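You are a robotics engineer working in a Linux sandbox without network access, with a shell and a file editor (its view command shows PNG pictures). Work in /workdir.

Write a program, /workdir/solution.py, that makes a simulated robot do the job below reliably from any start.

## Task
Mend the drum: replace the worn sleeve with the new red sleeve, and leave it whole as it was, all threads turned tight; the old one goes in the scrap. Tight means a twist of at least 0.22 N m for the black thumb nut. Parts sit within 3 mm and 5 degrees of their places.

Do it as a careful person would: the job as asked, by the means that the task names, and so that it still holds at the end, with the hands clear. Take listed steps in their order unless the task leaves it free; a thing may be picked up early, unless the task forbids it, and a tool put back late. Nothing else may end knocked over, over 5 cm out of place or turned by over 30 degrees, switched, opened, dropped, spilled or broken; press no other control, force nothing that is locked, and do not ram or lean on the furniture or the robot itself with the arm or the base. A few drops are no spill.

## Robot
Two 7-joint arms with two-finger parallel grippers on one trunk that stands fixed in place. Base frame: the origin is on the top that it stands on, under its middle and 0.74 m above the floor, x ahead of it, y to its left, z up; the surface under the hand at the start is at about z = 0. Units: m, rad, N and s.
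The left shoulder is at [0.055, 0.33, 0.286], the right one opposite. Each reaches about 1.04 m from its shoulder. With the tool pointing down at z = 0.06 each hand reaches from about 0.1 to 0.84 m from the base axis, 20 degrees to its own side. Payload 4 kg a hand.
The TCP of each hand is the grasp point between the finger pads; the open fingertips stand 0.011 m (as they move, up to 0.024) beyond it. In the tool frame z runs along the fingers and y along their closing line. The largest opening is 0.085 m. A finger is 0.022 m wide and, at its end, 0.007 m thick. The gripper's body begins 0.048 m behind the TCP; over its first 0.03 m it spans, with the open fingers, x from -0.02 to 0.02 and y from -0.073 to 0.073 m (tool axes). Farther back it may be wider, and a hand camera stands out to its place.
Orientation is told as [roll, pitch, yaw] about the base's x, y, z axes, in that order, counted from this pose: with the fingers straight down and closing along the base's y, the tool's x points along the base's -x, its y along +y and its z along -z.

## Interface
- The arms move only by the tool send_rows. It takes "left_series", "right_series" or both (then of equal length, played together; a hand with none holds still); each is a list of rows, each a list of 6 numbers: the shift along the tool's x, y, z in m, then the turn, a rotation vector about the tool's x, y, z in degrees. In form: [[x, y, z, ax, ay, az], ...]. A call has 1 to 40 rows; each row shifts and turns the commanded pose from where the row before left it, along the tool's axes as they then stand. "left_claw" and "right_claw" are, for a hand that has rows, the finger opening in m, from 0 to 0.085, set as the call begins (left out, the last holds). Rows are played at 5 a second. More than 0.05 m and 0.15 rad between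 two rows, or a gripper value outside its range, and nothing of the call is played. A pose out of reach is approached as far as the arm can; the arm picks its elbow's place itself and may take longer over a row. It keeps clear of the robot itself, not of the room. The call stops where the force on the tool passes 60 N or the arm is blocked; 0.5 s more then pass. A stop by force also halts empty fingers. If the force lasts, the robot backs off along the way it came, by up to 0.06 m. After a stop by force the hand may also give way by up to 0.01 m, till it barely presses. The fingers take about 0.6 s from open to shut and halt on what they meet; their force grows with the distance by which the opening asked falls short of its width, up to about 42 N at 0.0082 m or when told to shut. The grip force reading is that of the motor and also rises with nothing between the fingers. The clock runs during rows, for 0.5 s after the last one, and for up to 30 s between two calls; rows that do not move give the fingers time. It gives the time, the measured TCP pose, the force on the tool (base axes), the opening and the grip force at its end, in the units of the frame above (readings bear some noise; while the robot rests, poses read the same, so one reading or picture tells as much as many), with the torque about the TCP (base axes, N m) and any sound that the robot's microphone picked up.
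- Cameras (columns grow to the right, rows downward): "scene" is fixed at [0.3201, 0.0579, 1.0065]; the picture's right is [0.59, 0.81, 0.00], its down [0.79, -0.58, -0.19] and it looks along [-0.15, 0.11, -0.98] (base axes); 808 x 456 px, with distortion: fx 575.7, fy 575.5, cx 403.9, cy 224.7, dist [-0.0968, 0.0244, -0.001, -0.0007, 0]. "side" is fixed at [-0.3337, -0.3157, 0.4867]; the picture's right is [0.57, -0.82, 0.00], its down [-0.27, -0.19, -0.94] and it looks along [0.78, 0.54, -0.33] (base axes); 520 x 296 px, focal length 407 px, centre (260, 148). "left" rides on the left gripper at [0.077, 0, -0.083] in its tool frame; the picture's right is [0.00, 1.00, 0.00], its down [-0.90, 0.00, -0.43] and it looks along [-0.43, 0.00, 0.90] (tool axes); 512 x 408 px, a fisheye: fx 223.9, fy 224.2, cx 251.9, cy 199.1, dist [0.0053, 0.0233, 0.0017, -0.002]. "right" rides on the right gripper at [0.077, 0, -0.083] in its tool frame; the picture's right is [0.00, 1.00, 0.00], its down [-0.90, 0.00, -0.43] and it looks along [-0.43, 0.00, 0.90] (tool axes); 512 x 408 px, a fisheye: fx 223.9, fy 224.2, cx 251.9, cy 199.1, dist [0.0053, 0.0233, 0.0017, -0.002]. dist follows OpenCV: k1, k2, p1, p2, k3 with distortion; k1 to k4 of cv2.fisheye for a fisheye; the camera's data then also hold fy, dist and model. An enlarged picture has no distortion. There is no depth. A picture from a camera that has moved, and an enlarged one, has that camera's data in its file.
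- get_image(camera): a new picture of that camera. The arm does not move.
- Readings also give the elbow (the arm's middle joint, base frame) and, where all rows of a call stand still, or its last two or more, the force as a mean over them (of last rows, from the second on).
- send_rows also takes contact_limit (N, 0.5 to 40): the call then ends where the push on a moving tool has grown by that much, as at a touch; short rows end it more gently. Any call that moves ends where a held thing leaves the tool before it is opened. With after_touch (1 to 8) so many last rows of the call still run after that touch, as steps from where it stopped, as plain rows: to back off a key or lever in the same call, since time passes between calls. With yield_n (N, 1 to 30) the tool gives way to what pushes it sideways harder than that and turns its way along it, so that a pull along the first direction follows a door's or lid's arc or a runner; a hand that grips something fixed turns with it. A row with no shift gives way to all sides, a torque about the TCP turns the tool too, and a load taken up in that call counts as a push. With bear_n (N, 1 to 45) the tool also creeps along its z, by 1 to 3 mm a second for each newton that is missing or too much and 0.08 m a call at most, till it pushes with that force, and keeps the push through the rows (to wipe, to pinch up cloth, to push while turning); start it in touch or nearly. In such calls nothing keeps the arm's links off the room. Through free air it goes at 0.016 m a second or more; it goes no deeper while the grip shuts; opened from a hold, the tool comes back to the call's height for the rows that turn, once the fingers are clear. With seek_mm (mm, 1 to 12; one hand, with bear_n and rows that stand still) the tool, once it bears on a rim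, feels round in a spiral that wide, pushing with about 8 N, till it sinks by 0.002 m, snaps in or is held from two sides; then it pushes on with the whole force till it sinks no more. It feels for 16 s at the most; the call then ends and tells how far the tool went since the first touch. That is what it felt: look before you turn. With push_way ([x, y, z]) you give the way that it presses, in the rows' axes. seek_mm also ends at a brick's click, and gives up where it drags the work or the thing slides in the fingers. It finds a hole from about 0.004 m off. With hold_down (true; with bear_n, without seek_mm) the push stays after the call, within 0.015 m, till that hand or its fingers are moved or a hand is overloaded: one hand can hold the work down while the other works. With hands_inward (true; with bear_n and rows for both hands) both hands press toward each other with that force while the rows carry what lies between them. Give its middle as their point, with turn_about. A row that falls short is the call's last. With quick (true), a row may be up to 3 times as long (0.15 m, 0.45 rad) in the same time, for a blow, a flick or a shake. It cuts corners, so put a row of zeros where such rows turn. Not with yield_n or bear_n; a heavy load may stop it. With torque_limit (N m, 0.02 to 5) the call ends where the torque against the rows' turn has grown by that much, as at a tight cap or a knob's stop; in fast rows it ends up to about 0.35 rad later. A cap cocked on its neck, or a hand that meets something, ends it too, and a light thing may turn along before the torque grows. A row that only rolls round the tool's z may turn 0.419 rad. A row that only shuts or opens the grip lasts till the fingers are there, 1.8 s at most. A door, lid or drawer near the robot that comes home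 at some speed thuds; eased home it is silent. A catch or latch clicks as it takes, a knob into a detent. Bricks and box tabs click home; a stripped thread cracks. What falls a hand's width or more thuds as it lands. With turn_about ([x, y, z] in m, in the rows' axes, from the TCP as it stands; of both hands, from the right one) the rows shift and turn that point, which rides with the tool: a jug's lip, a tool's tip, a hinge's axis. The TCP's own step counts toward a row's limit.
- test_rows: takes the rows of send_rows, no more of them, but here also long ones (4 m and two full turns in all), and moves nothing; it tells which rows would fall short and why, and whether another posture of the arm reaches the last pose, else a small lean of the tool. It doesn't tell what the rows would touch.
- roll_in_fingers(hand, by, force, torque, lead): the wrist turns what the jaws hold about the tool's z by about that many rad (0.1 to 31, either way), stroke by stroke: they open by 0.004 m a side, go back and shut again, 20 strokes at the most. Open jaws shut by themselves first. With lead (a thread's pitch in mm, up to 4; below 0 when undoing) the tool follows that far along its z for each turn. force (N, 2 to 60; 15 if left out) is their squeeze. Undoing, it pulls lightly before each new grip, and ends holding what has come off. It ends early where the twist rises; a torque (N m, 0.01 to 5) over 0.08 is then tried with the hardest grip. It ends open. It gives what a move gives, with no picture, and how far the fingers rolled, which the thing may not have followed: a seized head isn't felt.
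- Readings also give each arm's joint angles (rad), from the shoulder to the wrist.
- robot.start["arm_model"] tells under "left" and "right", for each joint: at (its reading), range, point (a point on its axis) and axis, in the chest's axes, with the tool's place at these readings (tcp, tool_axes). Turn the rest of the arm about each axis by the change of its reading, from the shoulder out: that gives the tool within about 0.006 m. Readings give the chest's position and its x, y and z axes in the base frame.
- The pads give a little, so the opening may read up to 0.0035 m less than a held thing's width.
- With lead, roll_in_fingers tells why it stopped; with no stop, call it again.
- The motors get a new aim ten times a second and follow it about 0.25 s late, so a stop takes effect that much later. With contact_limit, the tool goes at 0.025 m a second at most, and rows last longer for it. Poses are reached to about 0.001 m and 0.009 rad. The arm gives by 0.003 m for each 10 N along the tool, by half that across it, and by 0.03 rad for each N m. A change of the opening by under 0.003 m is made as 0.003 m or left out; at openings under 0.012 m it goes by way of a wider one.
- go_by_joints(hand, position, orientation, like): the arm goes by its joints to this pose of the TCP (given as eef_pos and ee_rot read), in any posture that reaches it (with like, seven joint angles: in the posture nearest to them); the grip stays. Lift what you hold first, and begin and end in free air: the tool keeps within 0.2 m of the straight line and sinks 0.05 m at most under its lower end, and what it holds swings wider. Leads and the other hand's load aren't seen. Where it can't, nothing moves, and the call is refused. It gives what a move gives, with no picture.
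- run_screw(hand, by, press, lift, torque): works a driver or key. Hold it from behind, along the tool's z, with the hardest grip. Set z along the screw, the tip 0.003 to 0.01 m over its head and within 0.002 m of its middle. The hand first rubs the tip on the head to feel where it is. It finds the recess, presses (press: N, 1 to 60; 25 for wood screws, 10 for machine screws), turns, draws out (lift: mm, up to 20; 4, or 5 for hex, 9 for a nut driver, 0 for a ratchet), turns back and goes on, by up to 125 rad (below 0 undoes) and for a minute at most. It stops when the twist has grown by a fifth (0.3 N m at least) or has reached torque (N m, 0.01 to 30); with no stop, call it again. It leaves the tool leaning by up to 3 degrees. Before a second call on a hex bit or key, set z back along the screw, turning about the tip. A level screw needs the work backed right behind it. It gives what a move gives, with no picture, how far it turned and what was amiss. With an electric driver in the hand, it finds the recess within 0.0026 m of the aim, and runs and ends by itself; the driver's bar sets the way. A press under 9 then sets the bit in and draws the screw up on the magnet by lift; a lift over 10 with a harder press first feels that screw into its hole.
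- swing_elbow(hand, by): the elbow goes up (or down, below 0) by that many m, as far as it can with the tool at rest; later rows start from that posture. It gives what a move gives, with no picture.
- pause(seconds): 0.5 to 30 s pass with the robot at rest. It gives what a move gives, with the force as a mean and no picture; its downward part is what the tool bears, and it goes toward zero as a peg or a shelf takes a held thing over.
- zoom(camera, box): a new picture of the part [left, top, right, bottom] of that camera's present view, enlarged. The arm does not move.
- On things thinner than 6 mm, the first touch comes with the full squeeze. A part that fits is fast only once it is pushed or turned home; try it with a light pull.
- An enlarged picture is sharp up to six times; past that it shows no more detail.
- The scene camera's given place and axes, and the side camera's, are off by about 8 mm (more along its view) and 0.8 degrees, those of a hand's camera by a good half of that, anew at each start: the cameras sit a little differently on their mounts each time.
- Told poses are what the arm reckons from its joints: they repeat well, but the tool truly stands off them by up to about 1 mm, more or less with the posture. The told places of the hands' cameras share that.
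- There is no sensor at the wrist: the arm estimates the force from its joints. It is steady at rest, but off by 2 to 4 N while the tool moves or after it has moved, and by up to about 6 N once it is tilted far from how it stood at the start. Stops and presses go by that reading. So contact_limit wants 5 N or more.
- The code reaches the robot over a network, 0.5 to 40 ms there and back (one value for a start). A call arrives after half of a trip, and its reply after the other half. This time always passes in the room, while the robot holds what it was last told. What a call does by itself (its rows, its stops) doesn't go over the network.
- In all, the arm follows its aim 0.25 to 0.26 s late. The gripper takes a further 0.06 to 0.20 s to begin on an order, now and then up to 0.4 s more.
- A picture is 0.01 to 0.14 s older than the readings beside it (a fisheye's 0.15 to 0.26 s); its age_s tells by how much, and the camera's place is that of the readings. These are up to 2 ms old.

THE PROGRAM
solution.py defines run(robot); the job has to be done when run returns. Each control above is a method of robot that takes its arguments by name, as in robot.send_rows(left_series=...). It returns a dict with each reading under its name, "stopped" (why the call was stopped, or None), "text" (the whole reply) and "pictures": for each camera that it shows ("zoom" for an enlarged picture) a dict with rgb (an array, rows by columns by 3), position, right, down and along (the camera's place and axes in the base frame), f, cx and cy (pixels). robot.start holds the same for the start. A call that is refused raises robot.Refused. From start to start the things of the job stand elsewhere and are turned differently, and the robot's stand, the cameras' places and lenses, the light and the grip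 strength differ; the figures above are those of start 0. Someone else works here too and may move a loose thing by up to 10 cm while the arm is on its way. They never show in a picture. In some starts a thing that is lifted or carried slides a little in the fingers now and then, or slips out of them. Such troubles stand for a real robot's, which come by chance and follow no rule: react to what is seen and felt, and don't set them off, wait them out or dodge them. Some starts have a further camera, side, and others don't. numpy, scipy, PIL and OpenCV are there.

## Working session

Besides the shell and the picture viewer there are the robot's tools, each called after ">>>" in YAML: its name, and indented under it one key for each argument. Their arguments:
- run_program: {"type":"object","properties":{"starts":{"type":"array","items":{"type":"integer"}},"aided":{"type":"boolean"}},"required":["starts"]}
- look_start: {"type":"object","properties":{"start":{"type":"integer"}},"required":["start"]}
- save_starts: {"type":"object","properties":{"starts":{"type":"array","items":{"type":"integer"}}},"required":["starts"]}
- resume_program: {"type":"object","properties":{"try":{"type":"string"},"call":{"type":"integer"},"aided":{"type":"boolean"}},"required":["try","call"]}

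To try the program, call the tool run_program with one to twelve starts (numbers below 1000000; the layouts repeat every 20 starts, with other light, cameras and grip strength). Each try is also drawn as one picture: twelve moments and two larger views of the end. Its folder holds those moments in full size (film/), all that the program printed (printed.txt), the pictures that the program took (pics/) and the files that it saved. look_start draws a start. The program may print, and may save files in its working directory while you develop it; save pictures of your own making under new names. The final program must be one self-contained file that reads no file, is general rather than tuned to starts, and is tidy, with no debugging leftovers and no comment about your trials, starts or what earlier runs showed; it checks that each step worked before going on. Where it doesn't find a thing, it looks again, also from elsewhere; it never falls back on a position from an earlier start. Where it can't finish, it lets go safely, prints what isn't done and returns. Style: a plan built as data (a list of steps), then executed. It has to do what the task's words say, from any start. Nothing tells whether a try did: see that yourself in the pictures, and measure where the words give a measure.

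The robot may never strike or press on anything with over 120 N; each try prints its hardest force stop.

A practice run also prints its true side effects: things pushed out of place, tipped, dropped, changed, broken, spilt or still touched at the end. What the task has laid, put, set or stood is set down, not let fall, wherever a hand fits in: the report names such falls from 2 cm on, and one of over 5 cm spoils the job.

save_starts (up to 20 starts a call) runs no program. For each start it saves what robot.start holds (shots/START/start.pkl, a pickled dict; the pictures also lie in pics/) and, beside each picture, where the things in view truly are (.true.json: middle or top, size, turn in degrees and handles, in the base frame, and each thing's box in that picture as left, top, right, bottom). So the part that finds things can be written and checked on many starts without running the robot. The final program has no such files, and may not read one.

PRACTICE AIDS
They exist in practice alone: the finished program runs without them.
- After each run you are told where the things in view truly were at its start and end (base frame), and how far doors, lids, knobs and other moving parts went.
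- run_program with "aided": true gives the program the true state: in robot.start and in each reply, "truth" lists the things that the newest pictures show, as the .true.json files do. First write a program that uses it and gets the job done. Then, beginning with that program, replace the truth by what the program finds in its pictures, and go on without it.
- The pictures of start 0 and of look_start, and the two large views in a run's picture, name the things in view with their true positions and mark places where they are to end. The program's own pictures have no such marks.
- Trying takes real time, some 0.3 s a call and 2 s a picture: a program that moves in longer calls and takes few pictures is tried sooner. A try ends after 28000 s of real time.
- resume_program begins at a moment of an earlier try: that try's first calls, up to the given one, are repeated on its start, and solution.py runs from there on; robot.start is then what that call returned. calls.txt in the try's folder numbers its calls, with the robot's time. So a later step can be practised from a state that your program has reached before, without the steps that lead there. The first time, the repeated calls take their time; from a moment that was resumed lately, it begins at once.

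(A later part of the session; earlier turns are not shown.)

```bash
cd /workdir && cat src/10_head.py src/20_shapes.py src/30_view.py src/40_fit.py
```

```text
"""Change the sleeve of a sanding drum with the right arm and its hand camera."""
from dataclasses import dataclass, field
from itertools import product

import cv2
import numpy as np
from scipy import ndimage, optimize
from scipy.spatial.transform import Rotation

MM = 0.001
X, Y, Z = np.eye(3)
TOOL_DOWN = np.diag([-1.0, 1.0, -1.0])


class Trouble(Exception):
    """A step did not work out; it may be tried again."""


class Slipped(Trouble):
    """The held part has left the fingers."""


class Missing(Trouble):
    """A search has found nothing."""

    def __init__(self, thing):
        super().__init__(f"{thing} is not to be seen")


def unit(v):
    return v / np.linalg.norm(v)


def turn(vector):
    return Rotation.from_rotvec(vector).as_matrix()


def angle_between(a, b):
    return float(np.arctan2(np.linalg.norm(np.cross(a, b)), a @ b))


def swing(a, b):
    """The shortest rotation vector that takes direction a to direction b."""
    normal = np.cross(a, b)
    return normal / (np.linalg.norm(normal) + 1e-12) * angle_between(a, b)


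def at_height(point, z):
    return np.array([point[0], point[1], z])


def flat_distance(a, b):
    return float(np.hypot(a[0] - b[0], a[1] - b[1]))


def heading(angle):
    return np.array([np.cos(angle), np.sin(angle), 0.0])


def offsets(*spans):
    """All sums of steps along the given (direction, reach, step) spans."""
    result = np.zeros((1, 3))
    for direction, reach, step in spans:
        count = int(round(reach / step))
        line = np.outer(np.arange(-count, count + 1) * step, direction)
        result = (result[:, None] + line).reshape(-1, 3)
    return result


# ---------------------------------------------------------------- the parts

@dataclass(frozen=True)
class Pose:
    """Where a round part is: its middle, and the way from its foot to its top."""
    middle: np.ndarray
    axis: np.ndarray

    @property
    def tilt(self):
        return angle_between(self.axis, Z)


class Shape:
    """A round part, as a stack of tubes (bore radius, radius, foot, top; in mm)."""

    def __init__(self, tubes, rims):
        self.length = max(tube[3] for tube in tubes) * MM
        self.radius = max(tube[1] for tube in tubes) * MM
        self.reach = np.hypot(self.radius, self.length / 2)
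        self.tubes = np.array(tubes) * MM - [0, 0, self.length / 2, self.length / 2]
        self.rims = [(r * MM, z * MM - self.length / 2, weight) for r, z, weight in rims]

    def standing(self, place, foot=0.0):
        return Pose(at_height(place, foot + self.length / 2), Z)

    def foot(self, pose):
        """The height of the part's lowest point."""
        return pose.middle[2] - self.depth(pose.axis)

    def depth(self, axis):
        """How far the part reaches below its middle."""
        side = np.sqrt(max(0.0, 1 - axis[2] ** 2))
        return max(r * side - z * axis[2] for _, r, *ends in self.tubes for z in ends)

    def skin(self, pose, margin=0.0):
        """Points all over the cylinder that holds the part."""
        frame = turn(swing(Z, pose.axis))
        return np.array([(self.radius + margin) * heading(angle) + z * (self.length / 2 + margin) * Z
                         for angle in np.arange(16) * np.pi / 8
                         for z in (-1, -0.5, 0, 0.5, 1)]) @ frame.T + pose.middle

    def outline(self, pose, eye, spacing):
        """Points, tangents and weights of the edges that can be seen from eye."""
        u = unit(np.cross(pose.axis, eye - pose.middle) + 1e-9 * X)
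        frame = np.array([u, np.cross(pose.axis, u), pose.axis])
        eye = frame @ (eye - pose.middle)
        pieces = []
        for r, z, weight in self.rims:
            count = max(12, int(2 * np.pi * r / spacing))
            a = np.linspace(0, 2 * np.pi, count, endpoint=False)
            pieces.append(np.c_[r * np.cos(a), r * np.sin(a), 0 * a + z,
                                -np.sin(a), np.cos(a), 0 * a, 0 * a + weight * 2 * np.pi * r / count])
        for _, r, foot, top in self.tubes:
            if abs(eye[1]) > 1.05 * r and top - foot > 4 * MM:
                count = max(3, int((top - foot) / spacing))
                z = foot + (np.arange(count) + 0.5) * (top - foot) / count
                y = r * r / eye[1]
                for x in np.sqrt(r * r - y * y) * np.array([-1, 1]):
                    pieces.append(np.c_[np.tile([x, y], (count, 1)), z,
                                        np.tile([0, 0, 1, (top - foot) / count], (count, 1))])
        edges = np.vstack(pieces)
        edges = edges[~self.hides(edges[:, :3], eye)]
        return edges[:, :3] @ frame + pose.middle, edges[:, 3:6] @ frame, edges[:, 6]

    def hides(self, points, eye, skin=0.3 * MM):
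        """Which points (in the part's own axes) the part itself hides from eye."""
        ray = eye - points
        ray[np.abs(ray[:, 2]) < 1e-9, 2] = 1e-9
        nearest = -np.sum(points[:, :2] * ray[:, :2], 1) / (np.sum(ray[:, :2] ** 2, 1) + 1e-12)
        hidden = np.zeros(len(points), bool)
        for bore, r, foot, top in self.tubes:
            ends = (np.array([[foot + 0.1 * skin], [top - 0.1 * skin]]) - points[:, 2]) / ray[:, 2]
            enter, leave = np.clip(np.sort(ends, 0), 0, 1)
            radii = [np.linalg.norm(points[:, :2] + t[:, None] * ray[:, :2], axis=1)
                     for t in (enter, leave, np.clip(nearest, enter, leave))]
            hidden |= (leave > enter) & (radii[2] < r - skin) & (np.maximum(*radii[:2]) > bore + skin)
        return hidden


NUT = Shape([(4.25, 10, 0, 9), (4.25, 16.8, 9, 23)],
            [(4.25, 23, 4), (16.65, 23, 1), (16.6, 9, 1), (10, 0, 1), (4.25, 0, 3)])
WASHER = Shape([(6.7, 21.45, 0, 11.3), (6.7, 18.5, 11.3, 14)],
               [(6.7, 14, 2), (18.5, 14, 1), (21.45, 11.3, 1), (21.4, 0, 1), (6.7, 0, 1)])
SLEEVE = Shape([(19.3, 21.45, 0, 75)],
               [(19.3, 75, 1.5), (21.45, 75, 1), (19.3, 0, 1.5), (21.3, 0, 1)])
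DRUM = Shape([(0, 21.4, 0, 114), (0, 10, 114, 123), (0, 16.8, 123, 137)],
             [(21.4, 24, 1), (21.4, 100, 1), (21.4, 113, 1), (16.6, 123, 1), (16.6, 137, 2), (4, 137, 2)])

PLATE_TOP, PLATE_REACH = 12 * MM, 75 * MM
SLEEVE_SEAT, WASHER_SEAT, NUT_SEAT = 24 * MM, 100 * MM, 114 * MM
THREAD_START, STUD_TOP, THREAD_PITCH = 121.5 * MM, 130 * MM, 1.25 * MM


@dataclass(eq=False)
class Part:
    """A part of the drum; its pose is None while its whereabouts are unknown."""
    name: str
    shape: Shape
    seat: float     # the height at which its foot comes to rest when it is slid on
    entry: float    # the height from which down it fits closely
    bite: float     # from its middle along its axis to where the pads take it
    claw: float     # the opening asked for to hold it
    pose: Pose = None
    misses: list = field(default_factory=list)    # where it was thought to be but was not


# ---------------------------------------------------------------- pictures

def fingertip(opening):
    """How far the fingertips stand beyond the TCP at this opening."""
    return float(np.interp(opening, [0, 0.02, 0.035, 0.045, 0.06, 0.075, 0.085],
                           [0.024, 0.024, 0.0232, 0.0222, 0.0195, 0.015, 0.011]))


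def gripper_blocks(opening):
    """Corners of the convex pieces of the gripper, in tool axes."""
    half, tip = opening / 2, fingertip(opening)
    blocks = [[(0.022, y, z) for y in (-0.04, 0.04) for z in (-0.047, -0.075)] + [(0.04, 0, -0.09)]]
    for side in (-1, 1):
        pad = [(0.0115, half + y, z) for y in (-0.0003, 0.009) for z in (tip + 0.001, tip - 0.039)]
        link = [(0.02, half + 0.009, tip - 0.04), (0.02, half + 0.03, tip - 0.036), (0.02, 0.009, -0.058),
                (0.02, 0.07, -0.07), (0.009, half + 0.012, tip - 0.005)]
        blocks += [[(x, side * y, z) for x, y, z in block] for block in (pad, link)]
    return [np.array(block + [(-x, y, z) for x, y, z in block]) for block in blocks]


class Camera:
    """The geometry of a picture; mount is the camera's error of place and turn."""

    def __init__(self, data, mount):
        self.data = data
        self.remount(mount)

    def remount(self, mount):
        told = np.array([self.data[key] for key in ("right", "down", "along")], float).T
        self.axes = told @ turn(mount[3:])
        self.eye = self.data["position"] + told @ mount[:3]

    def project(self, points):
        local = (points - self.eye) @ self.axes
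        if self.data.get("model") == "fisheye":
            r = np.hypot(local[..., 0], local[..., 1]) + 1e-12
            theta = np.arctan2(r, local[..., 2])
            scale = theta * np.polyval([*self.data["dist"][3::-1], 1], theta ** 2) / r
        else:
            scale = 1 / np.maximum(local[..., 2], 1e-3)
        focus = [self.data["f"], self.data.get("fy", self.data["f"])]
        return local[..., :2] * scale[..., None] * focus + [self.data["cx"], self.data["cy"]]

    def pixels_per_metre(self, point):
        step = unit(np.cross(point - self.eye, self.axes[:, 1])) * MM
        return float(np.linalg.norm(self.project(point + step) - self.project(point)) / MM)


def sample(image, pixels):
    """Values of an image at any array of pixel places; zero outside it."""
    flat = pixels.reshape(-1, 2).astype(np.float32) - 0.5
    padded = np.pad(flat, ((0, -len(flat) % 256), (0, 0))).reshape(-1, 256, 2)
    values = cv2.remap(image, padded, None, cv2.INTER_LINEAR)
    return values.reshape((-1,) + image.shape[2:])[:len(flat)].reshape(pixels.shape[:-1] + image.shape[2:])


class View(Camera):
    """A picture of the hand camera, with the gripper masked out."""

    def __init__(self, picture, mount, tcp, tool, opening):
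        super().__init__(picture, mount)
        self.tcp, self.tool = tcp, tool
        self.light = np.log(np.asarray(picture["rgb"], np.float32) + 10)
        self.tensors = {}
        free = np.zeros(self.light.shape[:2], np.uint8)
        free[2:-2, 2:-2] = 1
        if picture.get("model") == "fisheye":
            rows, columns = np.indices(free.shape)
            free[np.hypot(columns - picture["cx"], rows - picture["cy"]) > 1.1 * picture["f"]] = 0
        self.free = free.astype(np.float32)
        for block in gripper_blocks(opening):
            self.cover(block @ tool.T + tcp)

    def cover(self, points):
        """Mask out the convex body with these corners."""
        corners = np.clip(self.project(points), -20000, 20000)
        cv2.fillConvexPoly(self.free, cv2.convexHull(np.round(corners).astype(np.int32)), 0)

    def sees(self, points):
        return sample(self.free, self.project(points)) > 0.99

    def colours(self, points):
        return sample(self.light, self.project(points))

    def edge(self, pixels, normals, blur):
        """How well the picture's edges at these pixels agree with the normals."""
        blur = round(1.4 ** round(np.log(max(blur, 0.7)) / np.log(1.4)), 2)
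        if blur not in self.tensors:
            smooth = cv2.GaussianBlur(self.light, (0, 0), blur)
            gain = np.hypot(blur, 1.0) / 8
            gx, gy = cv2.Sobel(smooth, -1, 1, 0) * gain, cv2.Sobel(smooth, -1, 0, 1) * gain
            self.tensors[blur] = np.dstack([(gx * gx).mean(2), (gx * gy).mean(2), (gy * gy).mean(2)]) \
                * self.free[..., None]
        xx, xy, yy = np.moveaxis(sample(self.tensors[blur], pixels), -1, 0)
        nx, ny = normals[..., 0], normals[..., 1]
        across = np.maximum(xx * nx * nx + 2 * xy * nx * ny + yy * ny * ny, 0)
        return np.maximum(np.sqrt(across) - 0.8 * np.sqrt(np.maximum(xx + yy - across, 0)), 0)

    def outline(self, shape, pose, spacing):
        """The part's edges in this picture: points, normals in the picture, weights."""
        points, tangents, weights = shape.outline(pose, self.eye, spacing)
        along = self.project(points + 1e-4 * tangents) - self.project(points)
        length = np.linalg.norm(along, axis=1) + 1e-9
        weights = weights * np.minimum(1, length / 1e-4 / self.pixels_per_metre(pose.middle))
        return points, np.c_[-along[:, 1], along[:, 0]] / length[:, None], weights


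# ---------------------------------------------------------------- fitting parts to pictures

FAINT_EDGE = 0.025


@dataclass
class Fit:
    pose: Pose
    quality: float
    evidence: float


def slack(shift, tilt, axes=np.eye(3)):
    """The stiffness that holds a fit near its guess: leeway in m and in rad, along the given axes."""
    stiffness = np.zeros((6, 6))
    stiffness[:3, :3] = axes @ np.diag(1 / np.square(shift)) @ axes.T
    stiffness[3:, 3:] = axes @ np.diag(1 / np.square(tilt)) @ axes.T
    return stiffness


RESTING = slack([0.02, 0.02, 0.0003], [0.003, 0.003, 0.3])
LOOSE = slack([0.02, 0.02, 0.005], [0.2, 0.2, 0.3])


def rate(shape, views, pose):
    """The share of the part's outline that the pictures show, and how much outline that is."""
    found = total = 0.0
    for view in views:
        points, normals, weights = view.outline(shape, pose, 1.5 * MM)
        weights = weights * view.sees(points)
        scale = view.pixels_per_metre(pose.middle)
        steps = np.linspace(-1, 1, 3)[:, None, None] * max(0.5, 0.25 * MM * scale)
        strength = view.edge(view.project(points) + steps * normals, normals, 0.2 * MM * scale).max(0)
        found += weights @ (strength / (strength + FAINT_EDGE))
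        total += weights.sum()
    return Fit(pose, found / (total + 1e-9), (found - 0.25 * total) / len(views))


def align(shape, views, guess, stiffness, reach=2.5 * MM):
    """Pull the part's outline onto the nearest edges of the pictures."""
    pose, moved = guess, np.zeros(6)
    for window in np.r_[np.geomspace(reach, 0.7 * MM, 6), [0.6 * MM] * 3]:
        rows, gaps, trust = [], [], []
        for view in views:
            points, normals, weights = view.outline(shape, pose, 1.0 * MM)
            scale, pixels = view.pixels_per_metre(pose.middle), view.project(points)
            steps = np.linspace(-1, 1, 25) * max(window * scale, 1.5)
            strength = view.edge(pixels + steps[:, None, None] * normals, normals, 0.2 * window * scale)
            peaks = (strength[1:-1] >= strength[:-2]) & (strength[1:-1] > strength[2:])
            merit = peaks * (strength / (strength + 2 * FAINT_EDGE))[1:-1]
            best = np.argmax(merit * np.exp(-(steps[1:-1, None] / steps[-1]) ** 2), 0)
            index = np.arange(len(points))
            before, peak, after = (strength[best + k, index] for k in range(3))
            between = np.clip(0.5 * (after - before) / (2 * peak - before - after + 1e-9), -0.5, 0.5)
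            gaps.append((steps[best + 1] + between * (steps[1] - steps[0])) / scale)
            slope = np.stack([np.sum((view.project(points + 1e-4 * d) - pixels) * normals, 1)
                              for d in (X, Y, Z)], 1) / (1e-4 * scale)
            rows.append(np.c_[slope, np.cross(points - pose.middle, slope)])
            trust.append(weights * merit[best, index] * view.sees(points) / (10 * MM) / (0.15 * MM) ** 2)
        rows, gaps, trust = np.vstack(rows), np.concatenate(gaps), np.concatenate(trust)
        step = np.zeros(6)
        for _ in range(4):
            weights = trust / (1 + ((gaps - rows @ step) / (0.5 * window)) ** 2)
            step = np.linalg.solve((rows.T * weights) @ rows + stiffness,
                                   rows.T @ (weights * gaps) - stiffness @ moved)
        moved += step
        pose = Pose(pose.middle + step[:3], turn(step[3:]) @ pose.axis)
    return rate(shape, views, pose)


def sweep(shape, views, guess, shifts, grain):
    """How well the outline matches at each of many shifts of the guess."""
    scores = np.zeros(len(shifts))
    for view in views:
        points, normals, weights = view.outline(shape, guess, 3.5 * MM)
        pixels = view.project(points + shifts[:, None])
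        strength = view.edge(pixels, normals, 0.45 * grain * view.pixels_per_metre(guess.middle))
        scores += (strength / (strength + 2 * FAINT_EDGE) - 0.25 * sample(view.free, pixels)) @ weights
    return scores


def search(shape, views, guesses, shifts, grain, stiffness, keep=5):
    """The fits that grow from the most promising shifts of the guesses, the best first."""
    seeds = []
    for guess in guesses:
        scores = sweep(shape, views, guess, shifts, grain)
        for _ in range(3):
            best = int(np.argmax(scores))
            seeds.append((scores[best], Pose(guess.middle + shifts[best], guess.axis)))
            scores[np.linalg.norm(shifts - shifts[best], axis=1) < 2.5 * grain] = -np.inf
    seeds.sort(key=lambda seed: -seed[0])
    fits = [align(shape, views, pose, stiffness, 1.2 * grain) for _, pose in seeds[:keep]]
    return sorted(fits, key=lambda fit: -fit.evidence)


def calibrate(views, tops, mount):
    """The camera's mount error and the nut's top, from where each picture showed that top."""
    pixels = [view.project(top) for view, top in zip(views, tops)]
    cameras = [Camera(view.data, mount) for view in views]
    start = np.mean(tops, 0)

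    def errors(state):
        parts = [state[:3] / (6 * MM), state[3:6] / 0.01, [(state[8] - NUT_SEAT - NUT.length) / (1 * MM)]]
        for camera, pixel in zip(cameras, pixels):
            camera.remount(state[:6])
            parts.append((camera.project(state[6:]) - pixel) / camera.pixels_per_metre(start) / (0.15 * MM))
        return np.concatenate(parts)

    result = optimize.least_squares(errors, np.r_[mount, start], x_scale=MM, loss="soft_l1", f_scale=2)
    return result.x[:6], result.x[6:], float(np.abs(result.fun[7:]).max() * 0.15 * MM)
```

```bash
cd /workdir && cat src/50_bench.py src/60_hand.py src/70_grips.py
```

```text
# ---------------------------------------------------------------- the bench as a whole

CELL = 5 * MM
GRID = np.stack(np.meshgrid(np.arange(-0.15, 0.65, CELL), np.arange(-0.45, 0.55, CELL), 0.0,
                            indexing="ij"), -1)[:, :, 0]
LEVELS = np.arange(0, 0.32, 2 * CELL)
MAST = (GRID[..., 0] < 0.065) & (np.abs(GRID[..., 1]) < 0.04)
TRAY_SIZE, TRAY_RIM, TRAY_FLOOR = np.array([0.13, 0.11]), 30 * MM, 4 * MM


def around(place):
    """The distance of every cell from a place."""
    return np.hypot(GRID[..., 0] - place[0], GRID[..., 1] - place[1])


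def cell_of(points):
    index = np.round((np.asarray(points)[..., :2] - GRID[0, 0, :2]) / CELL).astype(int)
    return tuple(np.moveaxis(np.clip(index, 0, np.array(GRID.shape[:2]) - 1), -1, 0))


def vote(views, masks, height):
    """For each cell, how many pictures show their mask at that height, and how many show the place."""
    ayes = voters = 0.0
    for view, mask in zip(views, masks):
        pixels = view.project(GRID + height * Z)
        ayes = ayes + sample(mask * view.free, pixels)
        voters = voters + sample(view.free, pixels)
    return ayes, voters


def peaks(score, floor, count, apart=0.03):
    """The places of the highest separate peaks of a map."""
    score, places = score.copy(), []
    while len(places) < count and score.max() > floor:
        places.append(GRID[np.unravel_index(np.argmax(score), score.shape)])
        score[around(places[-1]) < apart] = -np.inf
    return places


def tints(colours):
    """How far red exceeds green, and green exceeds blue."""
    return colours[..., 0] - colours[..., 1], colours[..., 1] - colours[..., 2]


def is_red(colours):
    warm, sallow = tints(colours)
    return (warm > 0.4) & (sallow < 0.6 * warm)


def is_yellow(colours):
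    warm, sallow = tints(colours)
    return (sallow > 0.55) & (sallow > warm) & (warm > 0.1)


def plain_patches(view):
    """A numbering of the picture's patches that have no edges in them."""
    smooth = cv2.GaussianBlur(view.light, (0, 0), 1.2)
    slope = np.sqrt((cv2.Sobel(smooth, -1, 1, 0) ** 2 + cv2.Sobel(smooth, -1, 0, 1) ** 2).mean(2)) / 8
    plain = ndimage.binary_opening((slope < 0.025) & (view.free > 0), iterations=2)
    return ndimage.label(plain)[0]


class Survey:
    """What wide pictures from several places tell of the bench."""

    def __init__(self, views):
        self.views = views
        patches = [plain_patches(view) for view in views]
        ayes, voters = vote(views, [patch > 0 for patch in patches], 0.0)
        regions = ndimage.label((ayes > voters - 0.5) & (voters > 1.5))[0]
        near = (regions > 0) & (around([0.15, 0.05]) < 0.25)
        if not near.any():
            raise Trouble("the bench top is not to be seen")
        cells = GRID[regions == np.bincount(regions[near]).argmax()]
        self.tops = []
        for view, patch in zip(views, patches):
            hits = sample(patch.astype(np.float32), view.project(cells[view.sees(cells)]))
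            hits = np.bincount(hits[hits == np.round(hits)].astype(int), minlength=1)
            self.tops.append(np.isin(patch, 1 + np.flatnonzero(hits[1:] > 20)))
        ayes, voters = vote(views, self.tops, 0.0)
        self.bare = (ayes > 0.7 * voters) & (voters > 1.5)
        self.walls = (regions > 0) & (np.bincount(regions.ravel())[regions] * CELL ** 2 > 0.02) & ~self.bare
        self.neutral = np.median(np.vstack([view.light[top] for view, top in zip(views, self.tops)]), 0)

    def heights(self):
        """An upper bound on how high things stand on each cell."""
        tops = [ndimage.binary_dilation(top, iterations=2) for top in self.tops]
        heights, solid = np.zeros(GRID.shape[:2]), np.ones(GRID.shape[:2], bool)
        for level in LEVELS:
            solid &= vote(self.views, tops, level)[0] < 0.5
            heights[solid] = level + 2 * CELL
        heights[self.walls] = LEVELS[-1]
        return np.maximum(ndimage.grey_opening(heights, size=2), 0.1 * MAST)

    def red_places(self):
        reds = [is_red(view.light - self.neutral) for view in self.views]
        shares = [ayes / (voters + 0.5) for ayes, voters in (vote(self.views, reds, z) for z in (0.02, 0.04, 0.06))]
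        return peaks(ndimage.gaussian_filter(shares[0] + 0.5 * sum(shares[1:]), 2), 0.5, 4)

    def changed_places(self, earlier):
        """Where something low has turned up since an earlier survey."""
        things = [~top for top in self.tops]
        ayes, voters = vote(self.views, things, 0.012)
        score = 0.6 * earlier.bare * (ayes / (voters + 0.5)) ** 2
        if all(np.allclose(new.eye, old.eye, atol=4 * MM) for new, old in zip(self.views, earlier.views)):
            changes = []
            for new, old, thing in zip(self.views, earlier.views, things):
                change = cv2.GaussianBlur(new.light - old.light, (0, 0), 1.5)
                change = np.linalg.norm(change - cv2.GaussianBlur(change, (0, 0), 25), axis=2)
                changes.append(thing * np.minimum(change / 0.2, 1))
            ayes, voters = vote(self.views, changes, 0.012)
            score += ayes / (voters + 0.5)
        return peaks(ndimage.gaussian_filter(score, 2), 0.15, 7, 0.04)

    def drum_places(self):
        cells = GRID[(around([0.25, 0.05]) < 0.3)]
        score = np.zeros(GRID.shape[:2])
        score[cell_of(cells)] = sweep(DRUM, self.views, DRUM.standing(0 * Z), cells, CELL)
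        darks = [(view.light - self.neutral).mean(2) < -0.15 for view in self.views]
        ayes, voters = vote(self.views, darks, NUT_SEAT + 0.015)
        return peaks(score * ndimage.uniform_filter(ayes / (voters + 0.5), 3), 0, 4)


@dataclass
class Tray:
    middle: np.ndarray
    yaw: float

    def beyond(self, points):
        """How far points lie outside the tray's walls; below zero inside them."""
        local = np.abs((points - self.middle) @ turn(self.yaw * Z))
        return np.max(local[..., :2] - TRAY_SIZE / 2, -1)

    def agrees(self, view, neutral):
        """Whether a picture, as far as it shows the place, shows the tray where it is thought to be."""
        points = GRID[self.beyond(GRID) < 0.03] + 0.8 * TRAY_RIM * Z
        points = points[view.sees(points)]
        yellow, beyond = is_yellow(view.colours(points) - neutral), self.beyond(points)
        inside, outside = yellow[beyond < -0.012], yellow[beyond > 0.012]
        return len(inside) > 40 and inside.mean() > 0.9 and outside.sum() < 0.05 * len(outside)


def yellow_patches(view, neutral):
    """The yellow patches of a picture, with whatever stands in them filled in."""
    yellow = ndimage.binary_opening(is_yellow(view.light - neutral)).astype(np.uint8)
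    for contour in cv2.findContours(yellow, cv2.RETR_EXTERNAL, cv2.CHAIN_APPROX_SIMPLE)[0]:
        cv2.fillConvexPoly(yellow, cv2.convexHull(contour), 1)
    return yellow


def find_tray(views, neutral):
    """The yellow tray, or None where the pictures show too little of it."""
    ayes, voters = vote(views, [yellow_patches(view, neutral) for view in views], 0.8 * TRAY_RIM)
    evidence = ((2 * ayes - voters) / np.maximum(voters, 1)).astype(np.float32)
    best, tray = 0.45, None
    for yaw in np.arange(0, np.pi, 0.1):
        inside = np.clip(0.5 - Tray(GRID[18, 18], yaw).beyond(GRID[:37, :37]) / CELL, 0, 1)
        score = cv2.filter2D(evidence, -1, inside / inside.sum(), borderType=cv2.BORDER_CONSTANT)
        if score.max() > best:
            best, tray = score.max(), Tray(peaks(score, 0, 1)[0], yaw)
    return tray


# ---------------------------------------------------------------- the arms

SHOULDER = np.array([0.055, -0.33, 0.286])
WRIST_LENGTH = 0.31
STILL = [[0.0] * 6]


def stance(yaw, lean=0.0):
    """The tool's axes, leaned about its closing line and turned about the vertical."""
    return turn(yaw * Z) @ turn(lean * Y) @ TOOL_DOWN


def wrapped(angle):
    return (angle + np.pi) % (2 * np.pi) - np.pi


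def wrist_of(tcp, tool):
    return tcp - WRIST_LENGTH * tool[:, 2] - SHOULDER


def easy_yaw(tcp, tool):
    """The yaw at which the last joint stands in the middle of its range."""
    wrist = wrist_of(tcp, tool)
    return np.arctan2(wrist[1], wrist[0]) - np.pi


def tilt_and_yaw(tool, near):
    tilt = swing(-Z, tool[:, 2])
    level = turn(-tilt) @ tool
    return tilt, near + wrapped(np.arctan2(-level[0, 1], level[1, 1]) - near)


def strain(tcp, tool):
    """How near a pose comes to the limits of the right arm; 1 is about at a limit."""
    reach, easy = np.linalg.norm(wrist_of(tcp, tool)), easy_yaw(tcp, tool)
    roll = abs(tilt_and_yaw(tool, easy)[1] - easy)
    return (max(0.0, reach - 0.67, 0.31 - reach) / 0.04) ** 4 + (roll / 2.55) ** 20


def arm_pose(model, joints, chest):
    """The TCP and the tool's axes at the given joint angles."""
    axes, shift = np.eye(3), np.zeros(3)
    for rest, angle, point, axis in zip(model["at"], joints, model["point"], model["axis"]):
        step = turn(unit(np.array(axis)) * (angle - rest))
        shift = shift + axes @ (point - step @ point)
        axes = axes @ step
    return chest + shift + axes @ model["tcp"], axes @ np.array(model["tool_axes"]).T


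class Hand:
    """The right hand and its camera."""

    def __init__(self, robot):
        self.robot, self.mount = robot, np.zeros(6)
        self.read(robot.start)
        self.aim = self.tool
        picture = robot.start["pictures"]["right"]
        self.lens = dict(picture, position=self.tool.T @ (picture["position"] - self.tcp),
                         **{key: self.tool.T @ picture[key] for key in ("right", "down", "along")})

    def read(self, reply):
        self.tcp = np.array(reply["right_eef_pos"])
        self.tool = Rotation.from_euler("xyz", reply["right_ee_rot"]).as_matrix() @ TOOL_DOWN
        self.opening = reply["right_grip_width"]
        self.roll, self.twist = reply["right_joint angles"][6], reply["right_ft_torque"][2]
        self.squeeze, self.elbow = reply["right_grasp_force"], np.array(reply["right_elbow"])

    def spin(self, angle, advance=0.0):
        """Turn about the tool's axis while moving along it; the torque about the vertical that is felt then."""
        count = int(abs(angle) / 0.13) + 2
        self.aim = self.aim @ turn(angle * Z)
        self.send(count * [[0, 0, advance / count, 0, 0, np.degrees(angle) / count]] + STILL)
        return self.twist

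    def rows(self, poses, step, twist):
        """The rows that lead through the poses, turning the way round that the wrist allows."""
        tcp, frame, rows = self.tcp, self.aim, []
        tilt, yaw = tilt_and_yaw(frame, easy_yaw(tcp, frame) + self.roll)
        for goal, tool in poses:
            new_tilt, new_yaw = tilt_and_yaw(tool, yaw if np.allclose(tool, frame, atol=0.15)
                                             else easy_yaw(goal, tool))
            turned = np.linalg.norm(new_tilt - tilt) + abs(new_yaw - yaw)
            count = int(max(np.linalg.norm(goal - tcp) / step, turned / twist)) + 1
            for share in np.arange(1, count + 1) / count:
                after = turn(tilt + share * (new_tilt - tilt)) @ stance(yaw + share * (new_yaw - yaw))
                rotation = Rotation.from_matrix(frame.T @ after).as_rotvec(degrees=True)
                rows.append(np.r_[frame.T @ (goal - tcp) / count, rotation].tolist())
                frame = after
            tcp, tilt, yaw = goal, new_tilt, new_yaw
        return rows

    def reaches(self, poses):
        rows = self.rows(poses, 0.12, 0.6)
        return "every row is in reach" in self.robot.test_rows(right_series=rows[:40])["text"]

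    def send(self, rows, **options):
        """Play rows; True if a touch that was asked for has ended them."""
        for first in range(0, len(rows), 40):
            reply = self.robot.send_rows(right_series=rows[first:first + 40], **options)
            self.read(reply)
            stop = reply["stopped"] or ("out of reach" if "out of reach" in reply["text"] else "")
            if stop:
                touched = "as much as was asked" in stop
                if not touched or angle_between(self.aim[:, 0], self.tool[:, 0]) > 0.02:
                    self.aim = self.tool
                if touched:
                    return True
                raise (Slipped if "left the tool" in stop else Trouble)(stop)
        return False

    def go(self, tcp, tool=None, step=0.03, **options):
        tool = self.aim if tool is None else tool
        rows = self.rows([(tcp, tool)], step, 0.13) + 2 * STILL
        self.aim = tool
        return self.send(rows, **options)

    def raise_elbow(self):
        """Swing the elbow back up if it has strayed to a side, where walls may be."""
        sideways = unit(np.cross(wrist_of(self.tcp, self.tool), Z))
        for _ in range(2):
            if abs(sideways @ (self.elbow - SHOULDER)) > 0.08:
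                self.read(self.robot.swing_elbow(hand="right", by=0.1))

    def glide(self, tcp, tool, step):
        """Go through free air, and keep the elbow up on the way."""
        rows = self.rows([(tcp, tool)], step, 0.13) + 2 * STILL
        self.aim = tool
        for piece in np.array_split(rows, len(rows) // 16 + 1):
            self.send(piece.tolist())
            self.raise_elbow()

    def feel(self, tcp, tool=None, step=0.005, force=7.0, **options):
        """Go slowly and stop at a touch; True if there was one."""
        return self.go(tcp, tool, step, contact_limit=force, **options)

    def grip(self, opening):
        self.send(5 * STILL, right_claw=float(opening))

    def look(self):
        picture = self.robot.get_image(camera="right")["pictures"]["right"]
        return View(picture, self.mount, self.tcp, self.tool, self.opening)

    def look_at(self, point, radius):
        """An enlarged picture of a ball of this radius round the point."""
        camera, local = Camera(self.lens, self.mount), self.tool.T @ (point - self.tcp)
        half = min(200, max(20, radius * camera.pixels_per_metre(local)))
        middle = np.clip(camera.project(local), half, np.array(self.lens["rgb"].shape[1::-1]) - half)
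        box = [int(edge) for edge in np.r_[middle - half, middle + half]]
        picture = self.robot.zoom(camera="right", box=box)["pictures"]["zoom"]
        return View(picture, self.mount, self.tcp, self.tool, self.opening)


# ---------------------------------------------------------------- choosing how to hold and set down

YAWS = np.arange(24) * np.pi / 12
LEANS = np.radians([0, 12, -12, 25, -25, 38, -38, 52])
CARRY_HEIGHT = STUD_TOP + 35 * MM


@dataclass
class Option:
    """A pose of the hand, and how unwelcome it is."""
    cost: float
    tcp: np.ndarray
    tool: np.ndarray
    pose: Pose          # the part's pose that goes with it
    clear: float        # the height of the TCP at which part and fingers pass over the drum


def hand_points(opening):
    """Points all over the hand, in tool axes."""
    half, tip = opening / 2, fingertip(opening)
    boxes = [((-0.04, -0.04, -0.22), (0.04, 0.04, -0.07)), ((-0.045, -0.045, -0.36), (0.045, 0.045, -0.25)),
             ((-0.02, -0.073, -0.078), (0.02, 0.073, -0.048)),
             ((0.055, -0.02, -0.2), (0.095, 0.02, -0.065)), ((-0.062, -0.02, -0.11), (-0.04, 0.02, -0.07))]
    for side in (-1, 1):
        boxes += [((-0.011, side * half, tip - 0.03), (0.011, side * (half + 0.009), tip)),
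                  ((-0.02, side * half, -0.045), (0.02, side * (half + 0.03), tip - 0.036))]
    grids = [np.meshgrid(*(np.linspace(a, b, 2 + int(abs(b - a) / 0.035)) for a, b in zip(*box))) for box in boxes]
    return np.vstack([np.stack(grid, -1).reshape(-1, 3) for grid in grids])


def finger_depth(tool, opening):
    """How far the fingers reach below the TCP."""
    return fingertip(opening) * abs(tool[2, 2]) + 0.011 * abs(tool[2, 0])


class Room:
    """The space that is left between the things on the bench."""

    def __init__(self, heights, opening):
        solid = ndimage.maximum_filter(heights, 2)[::2, ::2, None] > LEVELS + CELL
        self.gaps = 2 * CELL * (ndimage.distance_transform_edt(~solid) - ndimage.distance_transform_edt(solid)
                                + solid - 0.5)
        self.points = hand_points(opening)

    def crowding(self, tcp, tool):
        points = self.points @ tool.T + tcp
        gaps = ndimage.map_coordinates(self.gaps, (points - GRID[0, 0] - CELL * Z).T / (2 * CELL),
                                       order=1, mode="nearest") + np.maximum(points[:, 2] - LEVELS[-1], 0)
        gaps = np.where(self.points[:, 2] < -0.04, np.minimum(gaps, 1.5 * points[:, 2]), gaps)
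        return float(np.sum(np.clip(1 - gaps / 0.025, 0, 1.8) ** 3)) / 4

    def option(self, shape, pose, tcp, tool):
        clear = CARRY_HEIGHT + max(tcp[2] - shape.foot(pose), 0.025)
        cost = self.crowding(tcp, tool) + strain(tcp, tool) + strain(at_height(tcp, clear), tool)
        return Option(cost + 2 * angle_between(tool[:, 2], -Z) ** 2, tcp, tool, pose, clear)


def opening_for(part):
    return 2 * part.shape.radius + 0.024


def grip_place(part, pose, tool):
    """Where the TCP goes to take the part, with the fingertips no lower than its foot."""
    tcp = pose.middle + part.bite * pose.axis - 0.011 * tool[:, 2]
    lowest = part.shape.foot(pose) + 1.5 * MM + finger_depth(tool, 2 * part.shape.radius)
    return at_height(tcp, max(tcp[2], lowest))


def hold_of(pose, tcp, tool):
    """A part's pose in the axes of the tool."""
    return Pose(tool.T @ (pose.middle - tcp), tool.T @ pose.axis)


def grips(part, pose, room, lean):
    """The ways to take the part at this lean, as lists of yaws that hold it alike."""
    if np.sin(pose.tilt) < 0.15:
        families = [YAWS]
    else:
        yaw = np.arctan2(pose.axis[1], pose.axis[0])
        families = [[yaw], [yaw + np.pi]]
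    for yaws in families:
        tools = [stance(yaw, lean) for yaw in yaws]
        options = [room.option(part.shape, pose, grip_place(part, pose, tool), tool) for tool in tools]
        yield sorted(options, key=lambda option: option.cost)


def landings(part, hold, room, places, tilts):
    """The ways to set a held part down on one of the places, at one of the tilts, each with its own cost."""
    options = []
    for tilt, penalty in tilts.items():
        axis = turn(tilt * Y) @ Z
        level = turn(swing(TOOL_DOWN @ hold.axis, axis)) @ TOOL_DOWN
        if not -0.75 < np.arctan2(-level[0, 2], -level[2, 2]) < 1.0:
            continue
        for (rank, place), yaw in product(enumerate(places), YAWS):
            pose = Pose(place + part.shape.depth(axis) * Z, turn(yaw * Z) @ axis)
            tool = turn(yaw * Z) @ level
            options.append(room.option(part.shape, pose, pose.middle - tool @ hold.middle, tool))
            options[-1].cost += penalty + 0.3 * rank
    return sorted(options, key=lambda option: option.cost)


def thinned(ranking):
    """The first entries of a ranking, and a thin selection of the rest."""
    return ranking[:12] + ranking[12::len(ranking) // 20 + 1]
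```

```bash
cd /workdir && sed -n 1,330p src/80_job.py
```

```text
# ---------------------------------------------------------------- the job

ON_DRUM, ON_BENCH, IN_TRAY = "on the drum", "on the bench", "in the tray"
RIGHT_ANGLE = np.pi / 2
TILTS = {ON_DRUM: {0.0: 0},
         IN_TRAY: {0.0: 0, RIGHT_ANGLE: 0.5, -RIGHT_ANGLE: 0.5},
         ON_BENCH: {0.0: 0, RIGHT_ANGLE: 12, -RIGHT_ANGLE: 12, np.pi: 24}}
STATIONS = [(np.array([x, y, 0.34]), stance(yaw)) for x, y, yaw in
            [(0.28, -0.17, 0), (0.21, 0.02, 0), (0.21, 0.19, 0),
             (0.25, 0.19, -1.5), (0.35, 0.05, -1.5), (0.22, -0.08, -1.5)]]
DETOURS = [0 * X, np.array([-0.05, -0.07, 0.0]), 0 * X, np.array([0.05, 0.0, 0.0])]
NUT_VIEWS = [(np.array(offset), stance(yaw)) for offset, yaw in
             [((0, 0, 0.11), 0), ((0, 0.05, 0.06), 0), ((0, -0.05, 0.06), 0), ((0, 0, 0.03), 0),
              ((0, 0, 0.03), -1.3), ((0, 0, 0.03), -2.6), ((0, 0, 0.11), -2.6)]]
NUDGES = [0 * X] * 2 + [size * MM * heading(angle) for size, angle in
                        [(1.2, 0), (1.2, 2.1), (1.2, 4.2), (2.2, 1), (2.2, 3.1), (2.2, 5.2)]]
GOOD_FIT, SURE_FIT = 0.45, 0.65
SEAT_TOLERANCE = 2.5 * MM
TIGHT_ENOUGH, TIGHTEST = 0.28, 0.42
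HARDEST_GRIP, MILD_GRIP = 0.0, 2 * NUT.radius - 4.5 * MM
STROKE = 3.0
STROKE_LEAD = THREAD_PITCH * STROKE / (2 * np.pi)


class Job:
    """What is known of the bench, and the actions that the plan is made of."""

    def __init__(self, robot):
        self.robot, self.hand = robot, Hand(robot)
        self.nut = Part("nut", NUT, THREAD_START, STUD_TOP, 4.5 * MM, HARDEST_GRIP)
        self.washer = Part("washer", WASHER, WASHER_SEAT, STUD_TOP, 0.0, 0.035)
        self.worn = Part("worn sleeve", SLEEVE, SLEEVE_SEAT, WASHER_SEAT, 19.5 * MM, 0.039)
        self.red = Part("red sleeve", SLEEVE, SLEEVE_SEAT, WASHER_SEAT, 19.5 * MM, 0.039)
        self.parts = {part.name: part for part in (self.nut, self.washer, self.worn, self.red)}
        self.survey = self.reference = self.heights = self.tray = self.drum = None
        self.failed_searches = 0
        self.held = self.hold = None

    # ---- getting about

    def rise(self, height=CARRY_HEIGHT + 0.025):
        if self.hand.tcp[2] < height - 2 * MM:
            self.hand.go(at_height(self.hand.tcp, height), step=0.015)
        self.hand.raise_elbow()

    def travel(self, tcp, tool):
        """Go up clear of everything, then across."""
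        self.lift() if self.held else self.rise()
        self.hand.glide(tcp, tool, 0.02 if self.held else 0.03)

    def park_left_arm(self):
        """Fold the left arm back over its shoulder, away from the tray."""
        self.travel(*STATIONS[0])
        start = self.robot.start
        shoulder, wrist = 0.6 * start["left_joint angles"][0], np.clip(start["left_joint angles"][6], -2.4, 2.4)
        for elbow, bend in ((1.3, 1.7), (0.8, 0.6)):
            joints = [shoulder, 0.0, shoulder - 0.8, elbow, 0.0, bend, float(wrist)]
            tcp, tool = arm_pose(start["arm_model"]["left"], joints, np.array(start["chest position"]))
            reply = self.robot.go_by_joints(
                hand="left", position=tcp.tolist(), like=joints,
                orientation=Rotation.from_matrix(tool @ TOOL_DOWN.T).as_euler("xyz").tolist())
            if np.linalg.norm(reply["left_eef_pos"] - tcp) > 0.05:
                raise Trouble("the left arm did not get there")

    # ---- looking

    def wide_view(self):
        view = self.hand.look()
        if self.held:
            view.cover(self.held.shape.skin(self.track(), 4 * MM))
        return view

    def cover_known(self, view, drum=True):
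        """Mask out the parts whose places are known, so that they are not taken for the one sought."""
        for part in self.parts.values():
            if part.pose is not None and not self.on_drum(part):
                view.cover(part.shape.skin(part.pose, 2 * MM))
        if drum:
            view.cover(SLEEVE.skin(SLEEVE.standing(self.drum, SLEEVE_SEAT), 2 * MM))
            view.cover(WASHER.skin(WASHER.standing(self.drum, WASHER_SEAT), 2 * MM))
        return view

    def look_around(self):
        """Survey the bench; after a search has failed, from other places."""
        views, detour = [], DETOURS[self.failed_searches % len(DETOURS)]
        for tcp, tool in STATIONS:
            self.travel(tcp + detour, turn(-0.3 * detour.any() * Z) @ tool)
            views.append(self.wide_view())
        self.survey = Survey(views)
        if self.reference is None and self.drum is not None:
            self.reference = self.survey
        self.tray = find_tray(views, self.survey.neutral) or self.tray
        if self.tray is None:
            raise Missing("the scrap tray")
        self.heights = self.survey.heights()
        self.heights[self.tray.beyond(GRID) < 0.02] = 0

    def find_drum(self):
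        """Find the nut from several sides, which also shows how the camera sits on its mount."""
        self.look_around()
        for place in self.survey.drum_places():
            views, tops = self.view_nut(at_height(place, NUT_SEAT + NUT.length))
            if len(views) < len(NUT_VIEWS) - 1:
                continue
            mount, top, error = calibrate(views, tops, self.hand.mount)
            if error < 1 * MM:
                self.hand.mount, self.drum, self.failed_searches = mount, at_height(top, 0), 0
                for part, foot in ((self.nut, NUT_SEAT), (self.washer, WASHER_SEAT), (self.worn, SLEEVE_SEAT)):
                    part.pose = part.shape.standing(self.drum, foot)
                return
        raise Missing("the drum")

    def view_nut(self, top):
        """Pictures of a nut that has its top about here, and where each one shows that top."""
        views, tops = [], []
        shifts = offsets((X, 0.02, 1.5 * MM), (Y, 0.02, 1.5 * MM))
        leeway = slack([0.02, 0.02, 0.01], [0.005, 0.005, 0.3])
        self.rise(0.3)
        for offset, tool in NUT_VIEWS:
            self.hand.go(top + offset, tool)
            view = self.hand.look_at(top, 0.04)
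            fit = search(NUT, [view], [NUT.standing(top, NUT_SEAT)], shifts, 1.5 * MM, leeway)[0]
            if fit.quality > GOOD_FIT:
                views.append(view)
                tops.append(fit.pose.middle + fit.pose.axis * NUT.length / 2)
            elif not views:
                break
        return views, tops

    def on_drum(self, part):
        return (part.pose is not None and part is not self.held and part.pose.tilt < 0.1
                and flat_distance(part.pose.middle, self.drum) < 3 * MM)

    def glance(self, part):
        """Look at the part from where the hand is; False if it is not where it was thought to be."""
        view = self.hand.look_at(part.pose.middle, part.shape.reach + 0.015)
        if self.on_drum(part):
            guess = Pose(at_height(self.drum, part.pose.middle[2]), Z)
            shifts, leeway = offsets((Z, 0.015, 1 * MM)), slack([0.4 * MM, 0.4 * MM, 0.02], [0.01, 0.01, 0.3])
        else:
            guess = part.pose
            shifts, leeway = offsets((X, 0.016, 2 * MM), (Y, 0.016, 2 * MM)), RESTING
        fit = search(part.shape, [view], [guess], shifts, 2 * MM, leeway)[0]
        if self.believable(part, fit, [view]):
            part.pose = fit.pose
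            return True
        part.misses.append(part.pose.middle)
        part.pose = None
        return False

    def believable(self, part, fit, views):
        if part.shape is SLEEVE:
            wall = Shape([(0, 19, 0, 66)], []).skin(fit.pose)
            reds = np.concatenate([is_red(view.colours(wall[view.sees(wall)]) - self.survey.neutral)
                                   for view in views] + [[]])
            if not len(reds) or (reds.mean() > 0.4) != (part is self.red):
                return False
        return fit.quality > GOOD_FIT

    def find(self, name):
        """Search the whole bench for a part; a place where it has been missed before counts for less."""
        part, fits = self.parts[name], []
        if part.pose is not None:
            return
        self.look_around()
        for view in self.survey.views:
            self.cover_known(view)
        places = self.survey.red_places() if part is self.red else self.survey.changed_places(self.reference)
        for place in places[:2] + [self.drum] + places[2:]:
            fit = self.examine(part, place)
            if fit is not None:
                fit.quality -= 0.15 * sum(np.linalg.norm(fit.pose.middle - miss) < 0.01 for miss in part.misses)
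                fits.append(fit)
                if fit.quality > SURE_FIT:
                    break
        best = max(fits, key=lambda fit: fit.quality, default=None)
        if best is None or best.quality < GOOD_FIT:
            raise Missing(f"the {name}")
        part.pose, self.failed_searches = best.pose, 0

    def examine(self, part, place):
        """A fit of the part near this place, however it lies, to enlarged pictures; None if it is not there."""
        shape, off_drum = part.shape, flat_distance(place, self.drum)
        middle = at_height(place, 0.11 if off_drum < 0.01 else shape.reach)
        patch = offsets((X, 0.03, 0.01), (Y, 0.03, 0.01)) + middle
        views = []
        for old in sorted(self.survey.views, key=lambda view: flat_distance(view.eye, place)):
            if len(views) < 3 and (off_drum < 0.01 or old.sees(patch).mean() > 0.7):
                self.travel(old.tcp, old.tool)
                views.append(self.cover_known(self.hand.look_at(middle, shape.reach + 0.045), off_drum > 0.01))
        if len(views) < 2:
            return None
        if off_drum < 0.01:
            reach, axes = 0.018, [Z, -Z] + [turn(0.4 * heading(angle)) @ Z for angle in YAWS[::4]]
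            feet = np.arange(part.seat, STUD_TOP + 0.005, 0.008 if shape is SLEEVE else 0.004)
        else:
            reach, axes = 0.027, resting_axes(shape)
            feet = [2 * MM, PLATE_TOP] if off_drum < PLATE_REACH + 0.02 else [2 * MM]
        guesses = [Pose(at_height(place, foot + shape.depth(axis)), axis) for foot in feet for axis in axes]
        shifts = offsets((X, reach, 3 * MM), (Y, reach, 3 * MM))
        for fit in search(shape, views, guesses, shifts, 3 * MM, LOOSE, keep=8)[:3]:
            if self.believable(part, fit, views):
                fit.pose = self.settled(shape, fit.pose)
                return fit
        return None

    def settled(self, shape, pose):
        """The pose with the part's foot on the bench or on the tray's floor, if it is about there."""
        floor = TRAY_FLOOR if self.tray.beyond(pose.middle) < 0 else 0.0
        gap = shape.foot(pose) - floor
        flipped = shape is SLEEVE and pose.axis[2] < 0
        return Pose(pose.middle - gap * (gap < 3 * MM) * Z, -pose.axis if flipped else pose.axis)

    # ---- the space on the bench

    def footprint(self, part, margin):
        line = np.linspace(-0.5, 0.5, 5)[:, None] * part.shape.length * part.pose.axis + part.pose.middle
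        return np.min([around(point) for point in line], 0) < part.shape.radius + margin

    def height_map(self, handled=None):
        """The survey's heights, with the things that are known put in as they are."""
        heights = self.heights.copy()
        if handled is not None and handled is not self.held:
            heights[self.footprint(handled, 0.012)] = 0
        heights[np.abs(self.tray.beyond(GRID) + 3 * MM) < CELL] = TRAY_RIM
        heights[around(self.drum) < PLATE_REACH] = PLATE_TOP
        heights[around(self.drum) < 0.024] = NUT_SEAT + NUT.length
        for part in self.parts.values():
            if part.pose is not None and part not in (handled, self.held):
                top = part.pose.middle[2] + part.shape.depth(-part.pose.axis)
                heights[self.footprint(part, 2 * MM)] = np.maximum(top, heights[self.footprint(part, 2 * MM)])
        return heights

    def room(self, part, place):
        heights = self.height_map(part)
        if flat_distance(place, self.drum) < 0.03:
            heights[around(self.drum) < 0.03] = PLATE_TOP
        return Room(heights, opening_for(part))

    def destinations(self, part, where):
        """The places at which the part may be set down, the best first, at the height of what is to bear it."""
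        if where == ON_DRUM:
            return [at_height(self.drum, part.seat)]
        if where == IN_TRAY:
            return [at_height(self.tray.middle, TRAY_FLOOR)]
        free = self.survey.bare & (self.height_map(part) == 0) & (self.tray.beyond(GRID) > 0)
        space = ndimage.distance_transform_edt(free) * CELL
        awkward = np.maximum(np.abs(around(SHOULDER) - 0.47) - 0.12, 0) + np.maximum(0.12 - GRID[..., 0], 0) / 4
        merit = np.minimum(space, 0.06) - 0.15 * around(self.drum) - awkward
        places = peaks(np.where(space > part.shape.radius + 0.01, merit, -np.inf), -np.inf, 3, 0.08)
        if not places:
            raise Trouble("there is no free place on the bench")
        return places

    # ---- taking hold

    def choose_grip(self, part, where):
        """The best grip from which the arm also reaches a landing."""
        places = self.destinations(part, where)
        here, there, pairs = self.room(part, part.pose.middle), self.room(part, places[0]), []
        poses = [part.pose]
        if part.shape is SLEEVE and part.pose.tilt > 1.2:
            poses.append(Pose(part.pose.middle, -part.pose.axis))
        for pose in poses:
            for lean in LEANS:
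                for options in grips(part, pose, here, lean):
                    hold = hold_of(pose, options[0].tcp, options[0].tool)
                    for landing in landings(part, hold, there, places, TILTS[where])[:9:4]:
                        pairs += [(grip, landing) for grip in options[:6:2]]
        for grip, landing in thinned(sorted(pairs, key=lambda pair: pair[0].cost + pair[1].cost)):
            way = [(at_height(option.tcp, height), option.tool) for option in (grip, landing)
                   for height in (option.clear, option.tcp[2], option.clear)]
            if self.hand.reaches(way[:-1]):
                part.pose = grip.pose
                return grip
        raise Trouble(f"there is no way to take the {part.name}")

    def straddle(self, part, tool, clear):
        """Bring the open fingers round the part, after a last look from just above it."""
        hand = self.hand
        tcp = grip_place(part, part.pose, tool)
        if flat_distance(hand.tcp, tcp) > 0.01:
            self.travel(at_height(tcp, max(clear, tcp[2] + 0.05)), tool)
        blocked = hand.feel(tcp + 0.045 * Z, tool, right_claw=opening_for(part), force=10)
        if not self.glance(part):
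            raise Trouble(f"the {part.name} is no longer where it was")
        tcp = grip_place(part, part.pose, tool)
        blocked = blocked or hand.feel(tcp + 0.03 * Z) or hand.feel(tcp)
        if blocked:
            self.rise()
            self.look_around()
            raise Trouble(f"something is in the way of the fingers at the {part.name}")
        hand.go(tcp)

    def grasp(self, part, where):
        self.rise()
        grip = self.choose_grip(part, where)
        self.straddle(part, grip.tool, grip.clear)
        hold = hold_of(part.pose, self.hand.tcp, self.hand.tool)
        self.heights[self.footprint(part, 0.012)] = 0
        self.hand.grip(part.claw)
        self.held, self.hold = part, Pose(hold.middle * [1, 0, 1], unit(hold.axis * [1, 0, 1]))
        self.gauge()

    def track(self):
        """Carry the held part's pose along with the hand."""
        hand = self.hand
        self.held.pose = Pose(hand.tcp + hand.tool @ self.hold.middle, hand.tool @ self.hold.axis)
        return self.held.pose

    def gauge(self):
        """Measure how the held part sits in the fingers now."""
        hand, part, pose = self.hand, self.held, self.track()
        if hand.opening < max(part.claw + 1 * MM, 1.7 * part.shape.radius):
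            raise Slipped(f"the {part.name} is not in the fingers")
        view = hand.look_at(pose.middle, part.shape.reach + 0.012)
        across, closing, along = hand.tool.T
        leeway = slack([0.02, 0.7 * MM, 0.02], [0.01, 0.3, 0.01], hand.tool)
        shifts = offsets((across, 0.014, 2 * MM), (along, 0.026, 2 * MM))
        fit = align(part.shape, [view], pose, leeway, 1.5 * MM)
        for angles in ([0, -0.15, 0.15], np.arange(-1.2, 1.3, 0.2)):
            guesses = [Pose(pose.middle, turn(angle * closing) @ pose.axis) for angle in angles]
            rival = search(part.shape, [view], guesses, shifts, 2 * MM, leeway)[0]
            fit = rival if rival.evidence > 1.08 * fit.evidence else fit
            if fit.quality > 0.7:
                break
        if fit.quality < GOOD_FIT:
            raise Trouble(f"the {part.name} is not to be made out in the fingers")
```

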